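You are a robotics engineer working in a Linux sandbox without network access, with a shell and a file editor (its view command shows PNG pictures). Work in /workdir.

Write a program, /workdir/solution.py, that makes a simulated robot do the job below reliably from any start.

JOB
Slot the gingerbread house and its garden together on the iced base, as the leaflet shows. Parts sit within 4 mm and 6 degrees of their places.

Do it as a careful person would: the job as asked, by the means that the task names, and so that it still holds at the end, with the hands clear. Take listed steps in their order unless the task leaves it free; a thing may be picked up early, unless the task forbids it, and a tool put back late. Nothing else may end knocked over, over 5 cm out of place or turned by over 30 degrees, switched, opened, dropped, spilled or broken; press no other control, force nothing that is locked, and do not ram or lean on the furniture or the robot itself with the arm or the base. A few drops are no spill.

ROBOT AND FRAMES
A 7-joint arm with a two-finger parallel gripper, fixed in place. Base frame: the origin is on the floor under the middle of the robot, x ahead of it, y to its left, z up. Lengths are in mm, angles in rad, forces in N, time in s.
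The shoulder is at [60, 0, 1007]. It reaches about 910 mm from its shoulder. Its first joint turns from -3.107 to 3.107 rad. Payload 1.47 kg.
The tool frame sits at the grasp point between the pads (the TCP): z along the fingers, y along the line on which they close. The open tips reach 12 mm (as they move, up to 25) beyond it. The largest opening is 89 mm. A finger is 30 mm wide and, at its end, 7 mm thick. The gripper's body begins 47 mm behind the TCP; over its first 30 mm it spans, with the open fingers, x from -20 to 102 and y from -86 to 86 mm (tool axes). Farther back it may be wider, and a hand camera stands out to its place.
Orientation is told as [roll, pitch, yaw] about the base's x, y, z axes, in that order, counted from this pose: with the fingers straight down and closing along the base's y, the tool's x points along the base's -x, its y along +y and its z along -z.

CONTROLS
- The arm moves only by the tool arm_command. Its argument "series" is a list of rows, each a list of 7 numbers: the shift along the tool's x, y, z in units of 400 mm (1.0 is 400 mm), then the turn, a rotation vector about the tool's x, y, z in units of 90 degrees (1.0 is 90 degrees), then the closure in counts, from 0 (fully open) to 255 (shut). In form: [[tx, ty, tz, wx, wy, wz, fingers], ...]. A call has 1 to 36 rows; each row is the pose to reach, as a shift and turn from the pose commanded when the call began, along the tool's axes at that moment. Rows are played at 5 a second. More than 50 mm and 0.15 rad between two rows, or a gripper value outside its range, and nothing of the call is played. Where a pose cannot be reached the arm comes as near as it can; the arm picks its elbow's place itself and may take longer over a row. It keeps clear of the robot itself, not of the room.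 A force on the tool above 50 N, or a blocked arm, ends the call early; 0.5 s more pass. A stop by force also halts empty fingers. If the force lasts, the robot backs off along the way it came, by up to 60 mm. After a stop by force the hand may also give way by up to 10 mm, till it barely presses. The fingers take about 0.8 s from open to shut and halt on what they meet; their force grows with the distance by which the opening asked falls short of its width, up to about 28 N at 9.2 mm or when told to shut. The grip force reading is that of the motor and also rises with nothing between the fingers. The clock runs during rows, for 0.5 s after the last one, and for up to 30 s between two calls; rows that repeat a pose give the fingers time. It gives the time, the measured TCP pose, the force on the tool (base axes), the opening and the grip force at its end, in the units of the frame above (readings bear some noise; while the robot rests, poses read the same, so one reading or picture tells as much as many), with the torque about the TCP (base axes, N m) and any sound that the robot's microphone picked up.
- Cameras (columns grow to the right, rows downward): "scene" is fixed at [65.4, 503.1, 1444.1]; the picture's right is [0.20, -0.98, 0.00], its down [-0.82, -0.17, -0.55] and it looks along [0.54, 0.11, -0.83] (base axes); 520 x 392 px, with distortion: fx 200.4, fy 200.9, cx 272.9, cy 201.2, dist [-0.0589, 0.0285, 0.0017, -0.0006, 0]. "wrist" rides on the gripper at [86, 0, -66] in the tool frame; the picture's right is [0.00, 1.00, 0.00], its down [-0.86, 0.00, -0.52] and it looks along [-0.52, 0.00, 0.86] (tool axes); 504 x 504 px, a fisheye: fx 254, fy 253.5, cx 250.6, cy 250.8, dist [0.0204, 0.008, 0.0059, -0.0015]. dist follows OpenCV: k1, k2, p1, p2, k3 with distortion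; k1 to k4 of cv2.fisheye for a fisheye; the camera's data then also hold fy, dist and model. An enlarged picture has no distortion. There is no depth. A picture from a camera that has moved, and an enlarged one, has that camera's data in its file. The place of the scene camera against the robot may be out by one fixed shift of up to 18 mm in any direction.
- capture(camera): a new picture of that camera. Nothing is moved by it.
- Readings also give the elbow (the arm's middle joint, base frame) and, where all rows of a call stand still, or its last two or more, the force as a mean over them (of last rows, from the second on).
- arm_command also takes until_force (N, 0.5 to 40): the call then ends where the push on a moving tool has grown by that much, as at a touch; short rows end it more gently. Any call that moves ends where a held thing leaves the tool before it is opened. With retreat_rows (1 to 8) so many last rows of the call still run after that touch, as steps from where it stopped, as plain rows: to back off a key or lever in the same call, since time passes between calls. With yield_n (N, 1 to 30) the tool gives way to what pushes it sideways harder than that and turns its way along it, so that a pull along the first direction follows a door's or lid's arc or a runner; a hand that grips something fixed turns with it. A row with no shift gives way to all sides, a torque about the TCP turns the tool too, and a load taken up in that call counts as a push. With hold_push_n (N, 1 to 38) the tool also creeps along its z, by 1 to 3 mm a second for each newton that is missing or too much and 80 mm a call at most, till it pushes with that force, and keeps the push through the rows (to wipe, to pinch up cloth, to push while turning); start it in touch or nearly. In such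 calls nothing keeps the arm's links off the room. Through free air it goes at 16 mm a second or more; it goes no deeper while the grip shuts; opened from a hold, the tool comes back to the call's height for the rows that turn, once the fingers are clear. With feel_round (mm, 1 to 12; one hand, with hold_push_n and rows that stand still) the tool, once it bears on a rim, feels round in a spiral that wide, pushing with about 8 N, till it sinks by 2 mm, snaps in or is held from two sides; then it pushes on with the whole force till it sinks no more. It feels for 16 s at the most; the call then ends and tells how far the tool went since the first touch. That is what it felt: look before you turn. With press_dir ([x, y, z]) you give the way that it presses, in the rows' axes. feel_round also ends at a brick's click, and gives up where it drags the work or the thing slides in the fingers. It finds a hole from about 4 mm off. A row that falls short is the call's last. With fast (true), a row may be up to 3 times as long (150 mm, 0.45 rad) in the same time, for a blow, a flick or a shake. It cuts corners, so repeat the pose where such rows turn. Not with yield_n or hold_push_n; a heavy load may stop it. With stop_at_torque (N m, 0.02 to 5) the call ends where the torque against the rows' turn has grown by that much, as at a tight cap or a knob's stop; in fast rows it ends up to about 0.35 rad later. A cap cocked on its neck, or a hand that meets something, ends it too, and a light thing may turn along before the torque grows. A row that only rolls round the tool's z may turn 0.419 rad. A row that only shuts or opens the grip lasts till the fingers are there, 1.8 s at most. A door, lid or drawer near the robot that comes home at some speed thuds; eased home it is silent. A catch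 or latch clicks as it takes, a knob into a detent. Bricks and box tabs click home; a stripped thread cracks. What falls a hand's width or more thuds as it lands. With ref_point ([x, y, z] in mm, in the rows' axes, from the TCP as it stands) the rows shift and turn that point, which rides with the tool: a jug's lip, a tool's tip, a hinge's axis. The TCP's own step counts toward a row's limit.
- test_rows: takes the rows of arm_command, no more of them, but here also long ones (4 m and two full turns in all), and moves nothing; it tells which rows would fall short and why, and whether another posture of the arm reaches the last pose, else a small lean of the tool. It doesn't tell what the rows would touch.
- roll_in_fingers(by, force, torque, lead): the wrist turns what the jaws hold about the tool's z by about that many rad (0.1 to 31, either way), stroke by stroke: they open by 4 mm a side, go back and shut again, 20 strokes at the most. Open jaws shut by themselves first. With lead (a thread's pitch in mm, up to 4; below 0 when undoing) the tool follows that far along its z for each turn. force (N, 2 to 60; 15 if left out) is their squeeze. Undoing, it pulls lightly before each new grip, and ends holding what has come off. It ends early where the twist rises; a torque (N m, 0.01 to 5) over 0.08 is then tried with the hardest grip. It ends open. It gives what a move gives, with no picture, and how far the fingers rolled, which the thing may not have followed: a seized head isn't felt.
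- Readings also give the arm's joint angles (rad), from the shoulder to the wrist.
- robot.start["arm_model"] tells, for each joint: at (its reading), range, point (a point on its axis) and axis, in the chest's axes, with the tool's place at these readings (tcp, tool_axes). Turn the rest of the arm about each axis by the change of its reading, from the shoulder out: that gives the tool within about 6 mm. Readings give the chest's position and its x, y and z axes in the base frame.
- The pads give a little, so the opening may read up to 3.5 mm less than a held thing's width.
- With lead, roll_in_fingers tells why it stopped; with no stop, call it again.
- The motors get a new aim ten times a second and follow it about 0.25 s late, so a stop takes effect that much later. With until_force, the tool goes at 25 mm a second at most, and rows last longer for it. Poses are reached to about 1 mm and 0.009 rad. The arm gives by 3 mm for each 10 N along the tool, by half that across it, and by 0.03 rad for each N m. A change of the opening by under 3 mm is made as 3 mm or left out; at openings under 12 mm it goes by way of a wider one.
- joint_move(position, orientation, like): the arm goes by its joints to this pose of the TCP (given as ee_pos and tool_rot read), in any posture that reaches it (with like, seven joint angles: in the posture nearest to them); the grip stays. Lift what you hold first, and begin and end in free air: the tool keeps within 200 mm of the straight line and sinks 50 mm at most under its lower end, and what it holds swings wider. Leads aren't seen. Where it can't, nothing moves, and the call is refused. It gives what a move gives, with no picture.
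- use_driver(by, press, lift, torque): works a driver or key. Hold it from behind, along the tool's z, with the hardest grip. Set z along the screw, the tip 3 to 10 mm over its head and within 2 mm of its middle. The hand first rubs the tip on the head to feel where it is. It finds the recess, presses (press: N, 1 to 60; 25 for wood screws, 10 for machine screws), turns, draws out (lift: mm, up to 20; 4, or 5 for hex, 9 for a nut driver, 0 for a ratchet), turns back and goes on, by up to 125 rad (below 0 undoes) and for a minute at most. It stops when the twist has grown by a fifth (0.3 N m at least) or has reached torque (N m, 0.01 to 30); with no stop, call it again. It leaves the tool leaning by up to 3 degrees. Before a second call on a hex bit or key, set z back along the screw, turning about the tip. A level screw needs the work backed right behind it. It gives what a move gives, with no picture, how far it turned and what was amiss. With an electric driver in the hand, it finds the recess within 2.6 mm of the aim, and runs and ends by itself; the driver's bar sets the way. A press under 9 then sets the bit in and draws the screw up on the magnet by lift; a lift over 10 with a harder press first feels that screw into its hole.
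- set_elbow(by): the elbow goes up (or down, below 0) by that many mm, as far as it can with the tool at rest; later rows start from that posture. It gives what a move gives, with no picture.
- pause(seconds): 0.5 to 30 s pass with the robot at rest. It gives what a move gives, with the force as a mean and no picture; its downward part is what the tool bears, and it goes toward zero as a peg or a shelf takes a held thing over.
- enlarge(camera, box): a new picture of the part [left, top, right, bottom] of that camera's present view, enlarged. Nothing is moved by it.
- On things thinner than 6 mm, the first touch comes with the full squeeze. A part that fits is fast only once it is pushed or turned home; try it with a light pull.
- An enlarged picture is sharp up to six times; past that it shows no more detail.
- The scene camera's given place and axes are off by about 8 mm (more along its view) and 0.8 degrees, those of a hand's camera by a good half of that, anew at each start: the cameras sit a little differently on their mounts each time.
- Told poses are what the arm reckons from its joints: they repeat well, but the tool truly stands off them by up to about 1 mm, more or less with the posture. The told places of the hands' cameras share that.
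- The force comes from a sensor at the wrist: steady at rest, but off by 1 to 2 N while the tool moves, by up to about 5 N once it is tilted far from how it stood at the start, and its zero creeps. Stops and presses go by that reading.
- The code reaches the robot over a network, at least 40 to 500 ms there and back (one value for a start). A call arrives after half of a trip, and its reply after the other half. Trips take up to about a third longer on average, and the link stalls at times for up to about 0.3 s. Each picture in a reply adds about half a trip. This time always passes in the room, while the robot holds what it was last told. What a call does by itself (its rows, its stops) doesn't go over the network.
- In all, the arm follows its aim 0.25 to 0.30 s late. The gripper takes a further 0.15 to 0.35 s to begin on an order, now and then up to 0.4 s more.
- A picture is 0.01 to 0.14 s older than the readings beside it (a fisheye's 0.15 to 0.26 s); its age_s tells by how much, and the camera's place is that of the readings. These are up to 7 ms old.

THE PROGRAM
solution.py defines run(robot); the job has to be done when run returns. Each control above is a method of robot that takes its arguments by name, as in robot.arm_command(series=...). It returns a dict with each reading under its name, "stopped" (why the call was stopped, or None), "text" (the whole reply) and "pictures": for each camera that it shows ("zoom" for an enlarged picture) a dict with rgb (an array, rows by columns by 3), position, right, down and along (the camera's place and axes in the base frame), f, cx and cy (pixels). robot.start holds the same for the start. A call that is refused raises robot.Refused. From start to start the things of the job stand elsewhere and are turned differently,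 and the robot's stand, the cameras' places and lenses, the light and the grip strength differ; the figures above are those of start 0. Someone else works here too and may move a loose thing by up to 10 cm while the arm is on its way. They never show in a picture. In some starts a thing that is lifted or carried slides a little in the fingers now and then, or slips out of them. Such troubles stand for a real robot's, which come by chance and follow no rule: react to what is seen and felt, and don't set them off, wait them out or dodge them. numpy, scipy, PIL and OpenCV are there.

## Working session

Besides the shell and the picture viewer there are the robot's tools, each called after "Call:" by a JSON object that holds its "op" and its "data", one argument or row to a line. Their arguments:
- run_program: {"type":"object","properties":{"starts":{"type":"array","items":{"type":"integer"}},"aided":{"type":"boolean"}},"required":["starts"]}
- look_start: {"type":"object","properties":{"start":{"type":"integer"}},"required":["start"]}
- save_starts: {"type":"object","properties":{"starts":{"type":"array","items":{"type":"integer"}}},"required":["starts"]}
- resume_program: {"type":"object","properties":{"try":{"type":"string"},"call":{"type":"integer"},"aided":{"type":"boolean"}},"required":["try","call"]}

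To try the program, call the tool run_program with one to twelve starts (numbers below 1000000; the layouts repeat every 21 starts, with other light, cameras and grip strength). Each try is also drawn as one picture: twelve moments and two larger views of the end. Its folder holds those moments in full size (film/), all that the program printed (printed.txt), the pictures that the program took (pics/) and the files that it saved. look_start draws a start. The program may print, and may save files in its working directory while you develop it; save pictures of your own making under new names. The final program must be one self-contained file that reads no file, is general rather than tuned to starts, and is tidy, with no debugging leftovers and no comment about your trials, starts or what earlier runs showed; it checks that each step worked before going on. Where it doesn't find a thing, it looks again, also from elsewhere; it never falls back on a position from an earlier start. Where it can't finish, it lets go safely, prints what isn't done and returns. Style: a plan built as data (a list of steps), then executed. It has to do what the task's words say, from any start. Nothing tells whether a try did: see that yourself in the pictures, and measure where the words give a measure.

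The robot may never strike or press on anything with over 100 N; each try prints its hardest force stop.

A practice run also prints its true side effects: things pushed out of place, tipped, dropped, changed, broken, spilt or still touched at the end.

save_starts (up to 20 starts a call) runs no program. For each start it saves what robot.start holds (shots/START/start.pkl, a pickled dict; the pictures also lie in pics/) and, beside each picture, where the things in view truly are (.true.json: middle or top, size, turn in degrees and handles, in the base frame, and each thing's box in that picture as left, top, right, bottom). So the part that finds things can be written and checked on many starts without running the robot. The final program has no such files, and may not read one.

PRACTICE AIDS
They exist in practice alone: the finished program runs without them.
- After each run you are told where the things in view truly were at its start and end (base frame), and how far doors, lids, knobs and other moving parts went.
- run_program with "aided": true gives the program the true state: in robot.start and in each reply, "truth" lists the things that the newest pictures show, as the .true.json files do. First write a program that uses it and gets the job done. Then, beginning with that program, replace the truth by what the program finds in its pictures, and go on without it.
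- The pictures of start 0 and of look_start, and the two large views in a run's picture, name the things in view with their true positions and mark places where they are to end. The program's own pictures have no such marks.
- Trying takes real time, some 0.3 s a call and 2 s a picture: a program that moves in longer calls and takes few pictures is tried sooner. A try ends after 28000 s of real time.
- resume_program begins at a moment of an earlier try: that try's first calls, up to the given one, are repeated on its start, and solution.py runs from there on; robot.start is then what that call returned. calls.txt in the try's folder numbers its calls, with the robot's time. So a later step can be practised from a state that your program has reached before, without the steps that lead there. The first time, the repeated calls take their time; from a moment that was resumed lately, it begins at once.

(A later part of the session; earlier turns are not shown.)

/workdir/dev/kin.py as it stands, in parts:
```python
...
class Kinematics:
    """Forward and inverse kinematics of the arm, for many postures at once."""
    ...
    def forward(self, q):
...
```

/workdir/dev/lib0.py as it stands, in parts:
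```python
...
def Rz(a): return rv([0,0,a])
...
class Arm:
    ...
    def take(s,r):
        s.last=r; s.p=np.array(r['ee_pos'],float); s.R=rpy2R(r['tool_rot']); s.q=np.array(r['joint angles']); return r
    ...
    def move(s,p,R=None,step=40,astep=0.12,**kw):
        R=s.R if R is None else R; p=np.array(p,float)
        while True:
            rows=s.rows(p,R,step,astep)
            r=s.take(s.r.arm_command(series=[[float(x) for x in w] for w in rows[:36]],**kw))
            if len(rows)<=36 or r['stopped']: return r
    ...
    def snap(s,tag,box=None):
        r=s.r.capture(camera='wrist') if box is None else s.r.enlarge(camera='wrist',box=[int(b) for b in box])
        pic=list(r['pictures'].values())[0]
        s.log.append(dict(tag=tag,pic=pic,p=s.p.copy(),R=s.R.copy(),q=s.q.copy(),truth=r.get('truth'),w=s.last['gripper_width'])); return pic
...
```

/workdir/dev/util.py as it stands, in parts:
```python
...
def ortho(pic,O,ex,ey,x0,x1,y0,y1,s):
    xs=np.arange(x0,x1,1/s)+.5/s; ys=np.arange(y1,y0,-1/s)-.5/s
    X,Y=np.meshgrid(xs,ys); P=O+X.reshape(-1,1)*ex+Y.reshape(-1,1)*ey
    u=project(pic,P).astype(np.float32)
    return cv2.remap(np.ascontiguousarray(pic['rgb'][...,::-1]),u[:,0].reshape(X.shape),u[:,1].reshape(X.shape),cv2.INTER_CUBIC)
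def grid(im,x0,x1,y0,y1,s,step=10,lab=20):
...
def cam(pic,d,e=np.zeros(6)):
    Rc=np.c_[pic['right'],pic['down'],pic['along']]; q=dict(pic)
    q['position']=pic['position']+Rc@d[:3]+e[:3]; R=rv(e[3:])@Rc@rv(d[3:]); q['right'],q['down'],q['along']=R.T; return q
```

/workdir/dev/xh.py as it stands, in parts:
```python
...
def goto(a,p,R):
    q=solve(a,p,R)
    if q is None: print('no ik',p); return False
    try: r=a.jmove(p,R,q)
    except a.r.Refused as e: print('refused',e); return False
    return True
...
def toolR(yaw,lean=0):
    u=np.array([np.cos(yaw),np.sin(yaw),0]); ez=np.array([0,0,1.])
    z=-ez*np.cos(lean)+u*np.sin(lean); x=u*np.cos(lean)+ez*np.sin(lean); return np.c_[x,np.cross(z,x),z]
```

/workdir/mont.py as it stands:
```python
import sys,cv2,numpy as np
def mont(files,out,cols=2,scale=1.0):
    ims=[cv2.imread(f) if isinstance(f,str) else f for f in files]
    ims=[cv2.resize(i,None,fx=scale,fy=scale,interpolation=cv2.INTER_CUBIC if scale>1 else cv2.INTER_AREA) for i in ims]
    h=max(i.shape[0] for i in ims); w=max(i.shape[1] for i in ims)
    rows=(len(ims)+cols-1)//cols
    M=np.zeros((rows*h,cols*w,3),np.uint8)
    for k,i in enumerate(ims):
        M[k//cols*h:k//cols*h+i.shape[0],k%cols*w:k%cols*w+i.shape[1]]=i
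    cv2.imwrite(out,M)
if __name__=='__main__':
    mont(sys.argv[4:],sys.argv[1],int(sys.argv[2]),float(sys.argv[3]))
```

Call:
{"op": "run_program", "data": {
  "starts": [0]
}}

```text
start 0: the program ran to its end; ended at 71 s after 39 calls; force stops 0; side effects: none; picture: runs/008_start0/film.png
truly, at the start (base frame, mm): iced house base middle [436.0, 403.0, 750.0], turned -50.0 degrees; gingerbread side wall middle [181.0, 676.0, 780.0], turned -47.0 degrees; gingerbread gable middle [225.0, 717.0, 803.0], turned -47.0 degrees; dark tree half middle [114.0, 660.0, 782.0], turned -47.0 degrees; light tree half middle [205.0, 562.0, 787.0], turned -47.0 degrees; gingerbread fence middle [93.0, 595.0, 767.0], turned -47.0 degrees; gingerbread roof panel middle [646.0, 259.0, 772.0], turned -46.0 degrees; candy cane middle [550.0, 196.0, 782.0], turned -46.0 degrees; gingerbread side wall middle [271.0, 580.0, 780.0], turned -47.0 degrees; gingerbread gable middle [314.0, 621.0, 803.0], turned -47.0 degrees; dark tree half middle [159.0, 612.0, 782.0], turned -47.0 degrees; light tree half middle [250.0, 514.0, 787.0], turned -47.0 degrees; gingerbread fence middle [183.0, 498.0, 767.0], turned -47.0 degrees; gingerbread roof panel middle [736.0, 167.0, 772.0], turned -46.0 degrees; candy cane middle [592.0, 153.0, 782.0], turned -46.0 degrees; chocolate door middle [97.0, 509.0, 773.0], turned -47.0 degrees
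truly, at the end (base frame, mm): iced house base middle [436.0, 403.0, 750.0], turned -50.0 degrees; gingerbread side wall middle [181.0, 676.0, 780.0], turned -47.0 degrees; gingerbread gable middle [225.0, 717.0, 803.0], turned -47.0 degrees; dark tree half middle [114.0, 660.0, 782.0], turned -47.0 degrees; light tree half middle [205.0, 562.0, 787.0], turned -47.0 degrees; gingerbread fence middle [93.0, 595.0, 767.0], turned -47.0 degrees; gingerbread roof panel middle [646.0, 259.0, 772.0], turned -46.0 degrees; candy cane middle [550.0, 196.0, 782.0], turned -46.0 degrees; gingerbread side wall middle [271.0, 580.0, 780.0], turned -47.0 degrees; gingerbread gable middle [314.0, 621.0, 803.0], turned -47.0 degrees; dark tree half middle [159.0, 612.0, 782.0], turned -47.0 degrees; light tree half middle [250.0, 514.0, 787.0], turned -47.0 degrees; gingerbread fence middle [183.0, 498.0, 767.0], turned -47.0 degrees; gingerbread roof panel middle [736.0, 167.0, 772.0], turned -46.0 degrees; candy cane middle [592.0, 153.0, 782.0], turned -46.0 degrees; chocolate door middle [97.0, 509.0, 773.0], turned -47.0 degrees
no ik [796.84920763  78.40300925 912.54075291]
refused it found no way there; nothing moved
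```

```bash
cd /workdir; R=$(ls -d runs/* | tail -1); python3 - <<E
import sys; sys.path.insert(0,'/workdir/dev')
from util import *
L=pickle.load(open('$R/log.pkl','rb')); print([l['tag'] for l in L])
mont([l['pic']['rgb'][::-1,::-1,::-1] for l in L],'v/a.png',5,0.75)
E
```

```text
['roof', 'roof', 'roof', 'chim', 'chim', 'chim', 'cane', 'snow', 'snow', 'snow', 'tray', 'leafside', 'up']
```

View /workdir/v/a.png

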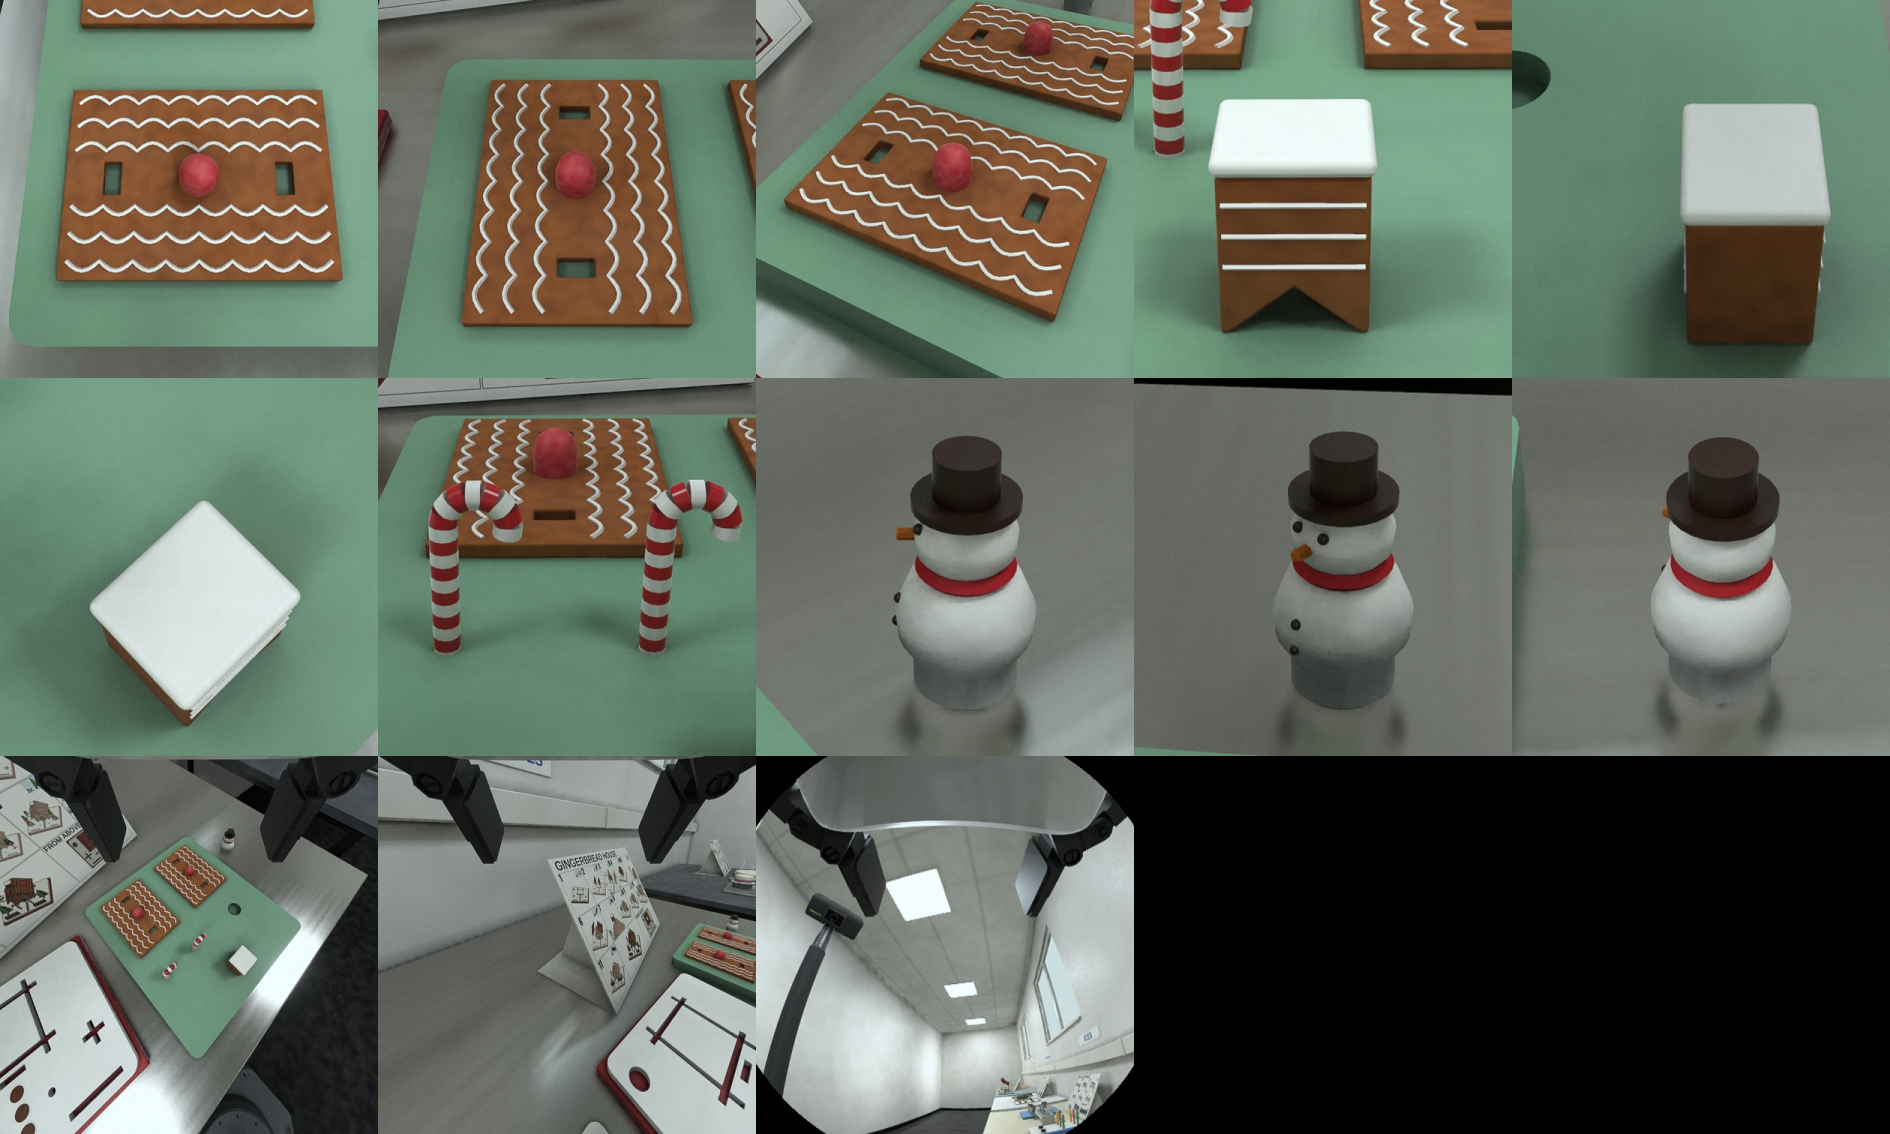

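```bash
cd /workdir; python3 - <<'E'
import sys; sys.path.insert(0,'/workdir/dev')
from util import *
d=np.load('v/cal0.npy')[:6]
L=pickle.load(open('runs/008_start0/log.pkl','rb')); Z=[cam(l['pic'],d) for l in L]
O=np.array([691,213,760.5]); R=Rz(np.radians(-46)); ez=np.array([0,0,1.])
def o(i,P,ex,ey,b,s,st=5,lab=10): return grid(ortho(Z[i],P,ex,ey,*b,s),*b,s,st,lab)
a=o(0,O+R@[-64,0,6],R[:,0],R[:,1],(-50,50,-68,68),5.5)
b=o(3,O+R@[10,-170-13,0],R[:,0],ez,(-35,35,-10,60),8)
c=o(6,O+R@[-56,-113,0],R[:,0],ez,(-50,50,-5,65),7)
s=o(7,np.array([818,81,740.5]),Rz(np.radians(7))[:,1]*-1,ez,(-30,30,-15,70),8)
t=o(5,O+R@[10,-170,39],R[:,0],R[:,1],(-35,35,-35,35),8)
k=o(2,O+R@[-64,0,6],Rz(np.radians(-20))[:,1]*-1,ez,(-25,25,-15,35),8)
mont([a,b,c,s,t,k],'v/a.png',3,0.85)
def back(pic,u,v,z):
    a=cv2.undistortPoints(np.array([[[u,v]]],float),np.array([[pic['f'],0,pic['cx']],[0,pic['fy'],pic['cy']],[0,0,1]]),pic['dist'])[0,0]
    d=pic['right']*a[0]+pic['down']*a[1]+pic['along']; return pic['position']+d*(z-pic['position'][2])/d[2]
for s,foot,rb in ((1,(352,117),(291,100)),(2,(848-520,116),(795-520,102)),(3,(1328-1040,122),(1272-1040,117)),(5,(890-520,565-392),None),(8,(860-520,915-784),(800-520,900-784)),(9,(1385-1040,953-784),(1345-1040,926-784)),(10,(368,1345-1176),(319,1324-1176)),(7,(465,1150-784),None)):
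    p=pickle.load(open(f'shots/{s}/start.pkl','rb'))['pictures']['scene']
    print(s,p['position'],back(p,*foot,740),back(p,*rb,740) if rb else '')
E
```

```text
1 [ 395.8  639.8 1441.5] [-97.35 181.   740.  ] [ 68.93  28.6  740.  ]
2 [ 394.   639.  1282.4] [-92.01 190.86 740.  ] [ 47.53  25.34 740.  ]
3 [ 393.3  642.4 1441.2] [-68.57 210.88 740.  ] [ 94.63  31.14 740.  ]
5 [ 220.5  637.1 1442.4] [-98.35 153.17 740.  ] 
8 [ 394.4  638.1 1442.5] [-106.23  149.79  740.  ] [ 59.72  -9.84 740.  ]
9 [ 219.5  637.5 1442.4] [-116.14  149.2   740.  ] [ 43.62 -11.06 740.  ]
10 [ 397.   489.5 1441.5] [-100.96  178.45  740.  ] [ 57.66  25.37 740.  ]
7 [  63.9  497.5 1283. ] [-109.89  100.03  740.  ] 
```

View /workdir/v/a.png

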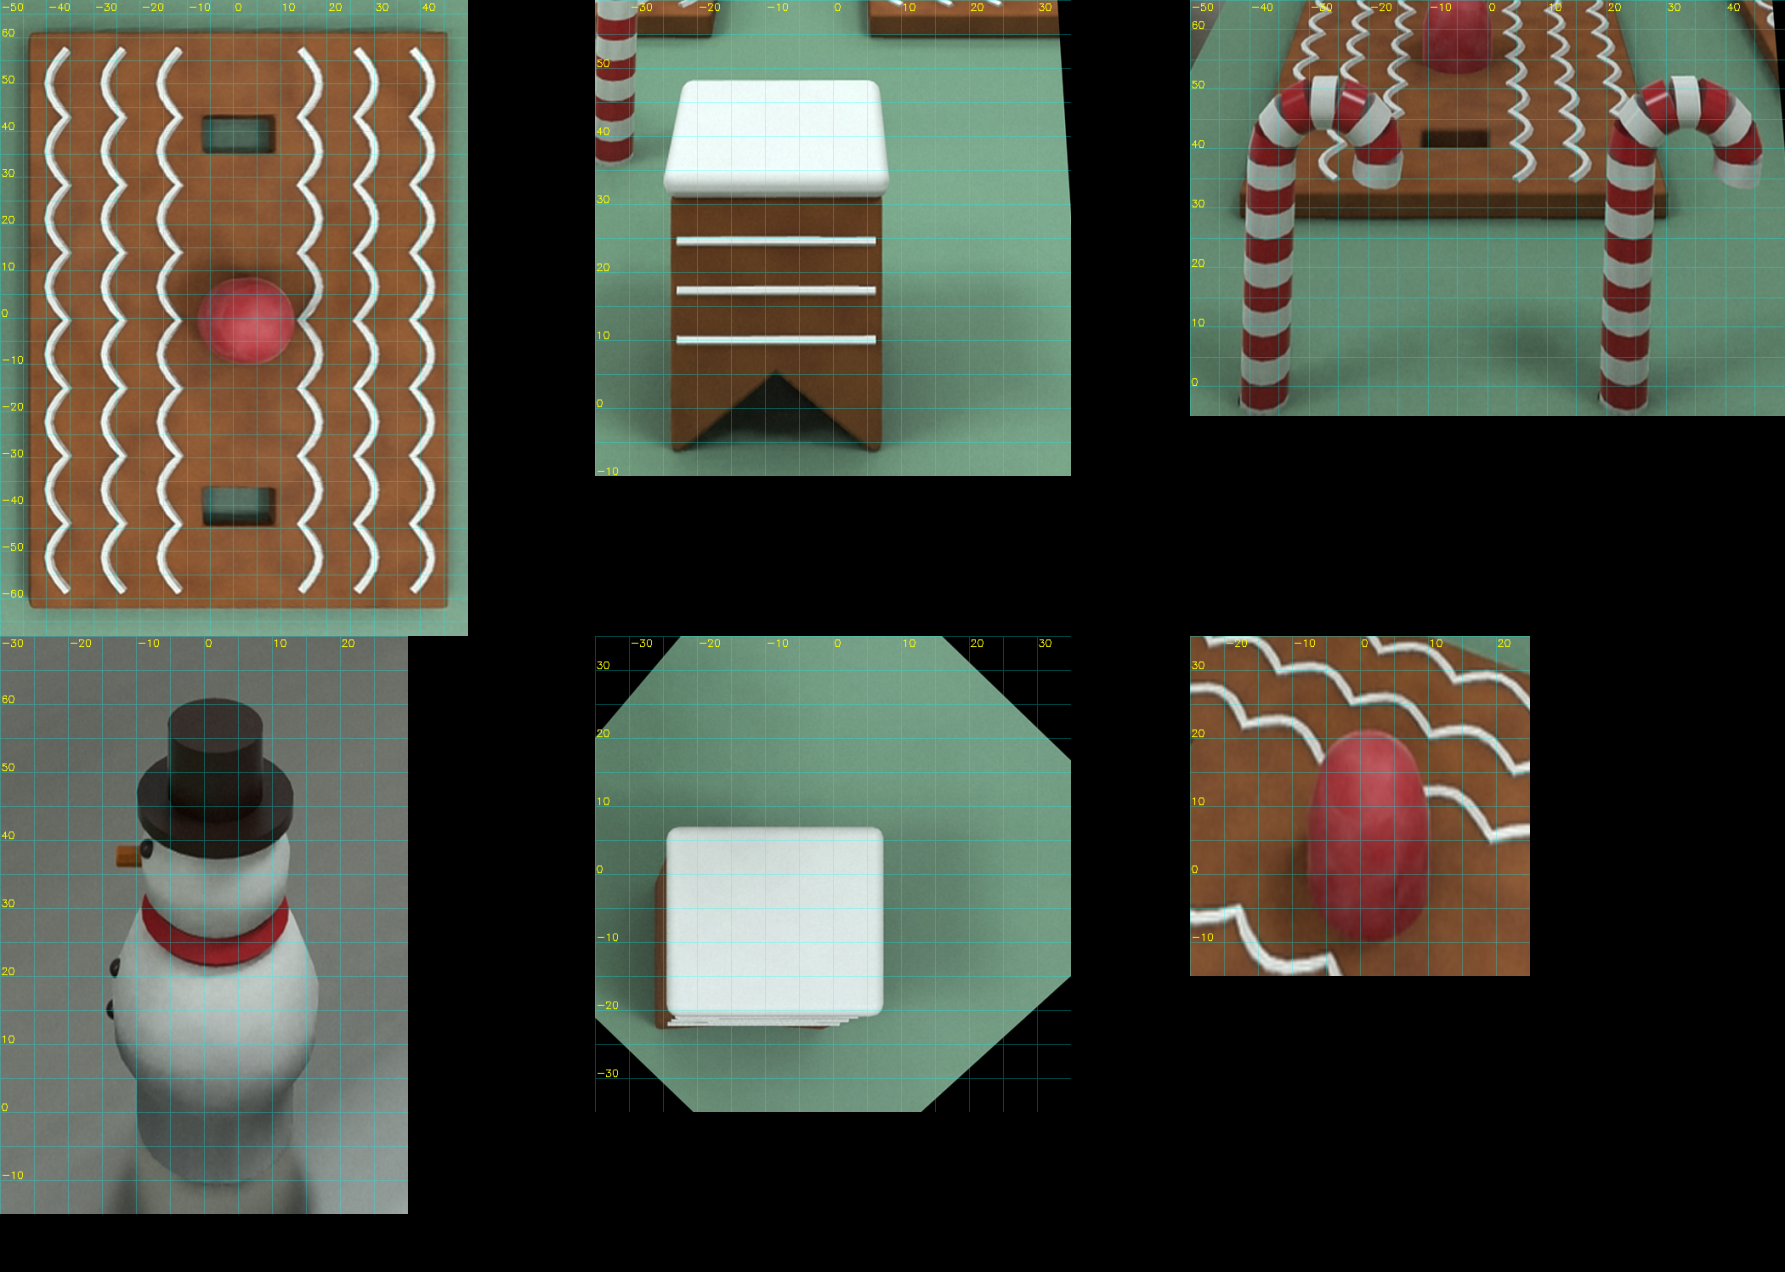

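```bash
cd /workdir; cat > dev/x7.py <<'E'
def run(robot):
    a=Arm(robot); D=np.radians; ez=np.array([0,0,1.]); K=Kinematics(robot.start)
    cam=robot.start['pictures']['scene']['position']; foot=np.array([-105,150,740.])
    def gap():
        _,_,P,_=K.forward(a.q); P=P[0]; t=np.linspace(0,1,30)[:,None]
        A=np.vstack([P[i]*(1-t)+P[i+1]*t for i in range(1,6)]); B=foot*(1-t)+cam*t
        return np.linalg.norm(A[:,None]-B,axis=2).min().round()
    def P(az,r=600,z=930): return np.array([60+r*np.cos(D(az)),r*np.sin(D(az)),z])
    goto(a,P(55),toolR(D(235)))
    for az in range(58,92,4):
        rows=[[float(x) for x in w] for w in a.rows(P(az),toolR(D(az+180)))]
        t=robot.test_rows(series=rows)
        r=a.move(P(az),toolR(D(az+180)),step=10,until_force=8); print(az,gap(),r['stopped'],(a.p-P(az)).round(1),a.q,t['text'][:100])
    print({k:v for k,v in t.items()})
    a.snap('w'); robot.capture(camera='scene')
    print(goto(a,P(50),toolR(D(235))),a.last['t']); print(goto(a,P(85),toolR(D(235))),a.last['t']); print(goto(a,P(50),toolR(D(100))),a.last['t'])
    p0=a.p.copy(); R0_=a.R.copy(); c=np.zeros(3)
    for d in [(0,0,20),(0,0,0),(.3,0,0),(.3,0,0),(-.3,0,0),(-.3,0,0),(0,.5,0),(0,-.5,0),(0,0,1),(0,0,1),(0,0,5),(0,0,5),(0,0,-5),(0,0,-25),(0,0,0),(2,0,0),(0,2,0),(-2,-2,0),(0,0,20)]:
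        c+=d; r=a.take(robot.arm_command(series=[[d[0]/400,d[1]/400,d[2]/400,0,0,0,0]]))
        e=R0_.T@(a.p-p0)-c; w=Rot.from_matrix(R0_.T@a.R).as_rotvec()
        robot.pause(seconds=.5); a.take(robot.pause(seconds=.5)); e2=R0_.T@(a.p-p0)-c
        print(d,e.round(2),(w*1000).round(1),e2.round(2),(Rot.from_matrix(R0_.T@a.R).as_rotvec()*1000).round(1))
    t=robot.test_rows(series=[[0,0,0,0,0,k*.2,0] for k in range(1,20)]); print(t)
    t=robot.test_rows(series=[[-k*.1,0,0,0,0,0,0] for k in range(1,20)]); print(t)
E
cat dev/lib0.py dev/kin.py dev/xh.py dev/x7.py > solution.py
```

```text
(no output)
```

Call:
{"op": "run_program", "data": {
  "starts": [1]
}}

```text
start 1: the program ran to its end; ended at 97 s after 83 calls; force stops 0; side effects: none; picture: runs/009_start1/film.png
truly, at the start (base frame, mm): iced house base middle [456.0, 467.0, 750.0], turned -39.0 degrees; gingerbread side wall middle [180.0, 752.0, 780.0], turned -38.0 degrees; gingerbread gable middle [216.0, 800.0, 803.0], turned -38.0 degrees; dark tree half middle [116.0, 725.0, 782.0], turned -38.0 degrees; light tree half middle [222.0, 644.0, 787.0], turned -38.0 degrees; gingerbread fence middle [106.0, 657.0, 767.0], turned -38.0 degrees; gingerbread roof panel middle [639.0, 290.0, 772.0], turned -43.0 degrees; candy cane middle [546.0, 221.0, 782.0], turned -43.0 degrees; gingerbread side wall middle [284.0, 672.0, 780.0], turned -38.0 degrees; gingerbread gable middle [321.0, 719.0, 803.0], turned -38.0 degrees; dark tree half middle [168.0, 685.0, 782.0], turned -38.0 degrees; light tree half middle [274.0, 603.0, 787.0], turned -38.0 degrees; gingerbread fence middle [211.0, 577.0, 767.0], turned -38.0 degrees; gingerbread roof panel middle [733.0, 203.0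, 772.0], turned -43.0 degrees; candy cane middle [590.0, 181.0, 782.0], turned -43.0 degrees; chocolate door middle [125.0, 573.0, 773.0], turned -38.0 degrees
truly, at the end (base frame, mm): iced house base middle [456.0, 467.0, 750.0], turned -39.0 degrees; gingerbread side wall middle [180.0, 752.0, 780.0], turned -38.0 degrees; gingerbread gable middle [216.0, 800.0, 803.0], turned -38.0 degrees; dark tree half middle [116.0, 725.0, 782.0], turned -38.0 degrees; light tree half middle [222.0, 644.0, 787.0], turned -38.0 degrees; gingerbread fence middle [106.0, 657.0, 767.0], turned -38.0 degrees; gingerbread roof panel middle [639.0, 290.0, 772.0], turned -43.0 degrees; candy cane middle [546.0, 221.0, 782.0], turned -43.0 degrees; gingerbread side wall middle [284.0, 672.0, 780.0], turned -38.0 degrees; gingerbread gable middle [321.0, 719.0, 803.0], turned -38.0 degrees; dark tree half middle [168.0, 685.0, 782.0], turned -38.0 degrees; light tree half middle [274.0, 603.0, 787.0], turned -38.0 degrees; gingerbread fence middle [211.0, 577.0, 767.0], turned -38.0 degrees; gingerbread roof panel middle [733.0, 203.0, 772.0], turned -43.0 degrees; candy cane middle [590.0, 181.0, 782.0], turned -43.0 degrees; chocolate door middle [125.0, 573.0, 773.0], turned -38.0 degrees
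562  0.677  1.508 -0.367  1.203 -2.923] every row is in reach
78 26.0 None [ 0.2  0.3 -0.4] [ 0.831  0.572  0.702  1.504 -0.38   1.204 -2.911] every row is in reach
82 53.0 None [-0.4  1.   0.7] [ 0.883  0.581  0.728  1.499 -0.398  1.211 -2.908] every row is in reach
86 76.0 None [ 0.  -0.5  0.1] [ 0.935  0.585  0.75   1.508 -0.415  1.213 -2.887] every row is in reach
90 99.0 None [ 0.5 -0.3 -1.1] [ 0.993  0.597  0.773  1.503 -0.436  1.22  -2.887] every row is in reach
{'stopped': None, 'text': 'every row is in reach', 'every row is in reach': '', 'pictures': {}}
True 28.9
True 30.6
True 34.1
(0, 0, 20) [-0.03 -0.41 -0.5 ] [0. 0. 0.] [-0.09 -0.63  0.  ] [ 0. -2.  0.]
(0, 0, 0) [-0.09 -0.63  0.  ] [0. 0. 0.] [-0.09 -0.63  0.  ] [0. 0. 0.]
(0.3, 0, 0) [0.7  0.08 0.1 ] [0. 0. 0.] [0.6  0.06 0.2 ] [0. 0. 0.]
(0.3, 0, 0) [0.3  0.06 0.2 ] [0. 0. 0.] [0.3  0.06 0.2 ] [0. 0. 0.]
(-0.3, 0, 0) [0.6  0.06 0.2 ] [0. 0. 0.] [0.6  0.06 0.2 ] [0. 0. 0.]
(-0.3, 0, 0) [0.9  0.06 0.2 ] [0. 0. 0.] [0.9  0.06 0.2 ] [0. 0. 0.]
(0, 0.5, 0) [ 0.9  -0.44  0.2 ] [0. 0. 0.] [ 0.9  -0.44  0.2 ] [0. 0. 0.]
(0, -0.5, 0) [0.9  0.06 0.2 ] [0. 0. 0.] [0.9  0.06 0.2 ] [0. 0. 0.]
(0, 0, 1) [-0.17 -0.74  0.4 ] [ 0. -2.  0.] [ 0.02 -0.71  0.3 ] [0. 0. 0.]
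(0, 0, 1) [-0.09 -0.63  0.4 ] [ 0. -2.  0.] [ 0.01 -0.61  0.4 ] [ 0. -2.  0.]
(0, 0, 5) [ 0.05 -0.3   0.5 ] [ 0. -2.  0.] [ 0.05 -0.3   0.3 ] [ 0. -2.  0.]
(0, 0, 5) [ 0.23 -0.16  0.5 ] [ 0. -2.  0.] [ 0.37 -0.34  0.2 ] [0. 0. 0.]
(0, 0, -5) [ 0.28 -0.46  0.  ] [0. 0. 0.] [ 0.17 -0.38  0.2 ] [ 0. -2.  0.]
(0, 0, -25) [ 0.15 -0.28  0.4 ] [0. 0. 0.] [ 0.23 -0.16  0.1 ] [ 0. -2.  0.]
(0, 0, 0) [ 0.23 -0.16  0.2 ] [ 0. -2.  0.] [ 0.23 -0.16  0.1 ] [0. 0. 0.]
(2, 0, 0) [ 0.47 -0.17  0.1 ] [ 0. -2.  0.] [ 0.45 -0.07  0.  ] [ 0. -2.  0.]
(0, 2, 0) [-0.25  0.14  0.3 ] [ 0. -2.  0.] [-0.03  0.08  0.1 ] [ 0. -2.  0.]
(-2, -2, 0) [ 0.37 -0.34  0.1 ] [0. 0. 0.] [ 0.37 -0.34  0.2 ] [ 0. -2.  0.]
(0, 0, 20) [ 0.17 -0.38  0.3 ] [ 2. -2.  0.] [ 0.17 -0.38  0.3 ] [0. 0. 0.]
{'stopped': None, 'text': 'would fall short: row 15, 16, 17, 18, 19 (row 15: joint 7 at its end (1 is at the shoulder); short by 0.0 mm and 0.14 rad; another posture of the arm reaches the last pose)', 'would fall short': 'row 15, 16, 17, 18, 19 (row 15: joint 7 at its end (1 is at the shoulder); short by 0.0 mm and 0.14 rad; another posture of the arm reaches the last pose)', 'pictures': {}}
{'stopped': None, 'text': 'every row is in reach', 'every row is in reach': '', 'pictures': {}}
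```

```bash
cd /workdir; R=$(ls -d runs/* | tail -1); head -16 $R/printed.txt | cut -c1-330
```

```text
58 129.0 None [-0.5 -0.6 -0.2] [ 0.574  0.534  0.569  1.511 -0.3    1.187 -2.964] every row is in reach
62 96.0 None [ 0.1  0.2 -0.2] [ 0.628  0.543  0.595  1.504 -0.318  1.192 -2.95 ] every row is in reach
66 64.0 None [ 0.1 -0.6  0. ] [ 0.672  0.541  0.623  1.518 -0.332  1.183 -2.939] every row is in reach
70 33.0 None [0.6 0.3 0.3] [ 0.731  0.56   0.648  1.497 -0.351  1.206 -2.929] every row is in reach
74 12.0 None [-0.3 -0.4  0.2] [ 0.778  0.562  0.677  1.508 -0.367  1.203 -2.923] every row is in reach
78 26.0 None [ 0.2  0.3 -0.4] [ 0.831  0.572  0.702  1.504 -0.38   1.204 -2.911] every row is in reach
82 53.0 None [-0.4  1.   0.7] [ 0.883  0.581  0.728  1.499 -0.398  1.211 -2.908] every row is in reach
86 76.0 None [ 0.  -0.5  0.1] [ 0.935  0.585  0.75   1.508 -0.415  1.213 -2.887] every row is in reach
90 99.0 None [ 0.5 -0.3 -1.1] [ 0.993  0.597  0.773  1.503 -0.436  1.22  -2.887] every row is in reach
{'stopped': None, 'text': 'every row is in reach', 'every row is in reach': '', 'pictures': {}}
True 28.9
True 30.6
True 34.1
(0, 0, 20) [-0.03 -0.41 -0.5 ] [0. 0. 0.] [-0.09 -0.63  0.  ] [ 0. -2.  0.]
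(0, 0, 0) [-0.09 -0.63  0.  ] [0. 0. 0.] [-0.09 -0.63  0.  ] [0. 0. 0.]
(0.3, 0, 0) [0.7  0.08 0.1 ] [0. 0. 0.] [0.6  0.06 0.2 ] [0. 0. 0.]
```

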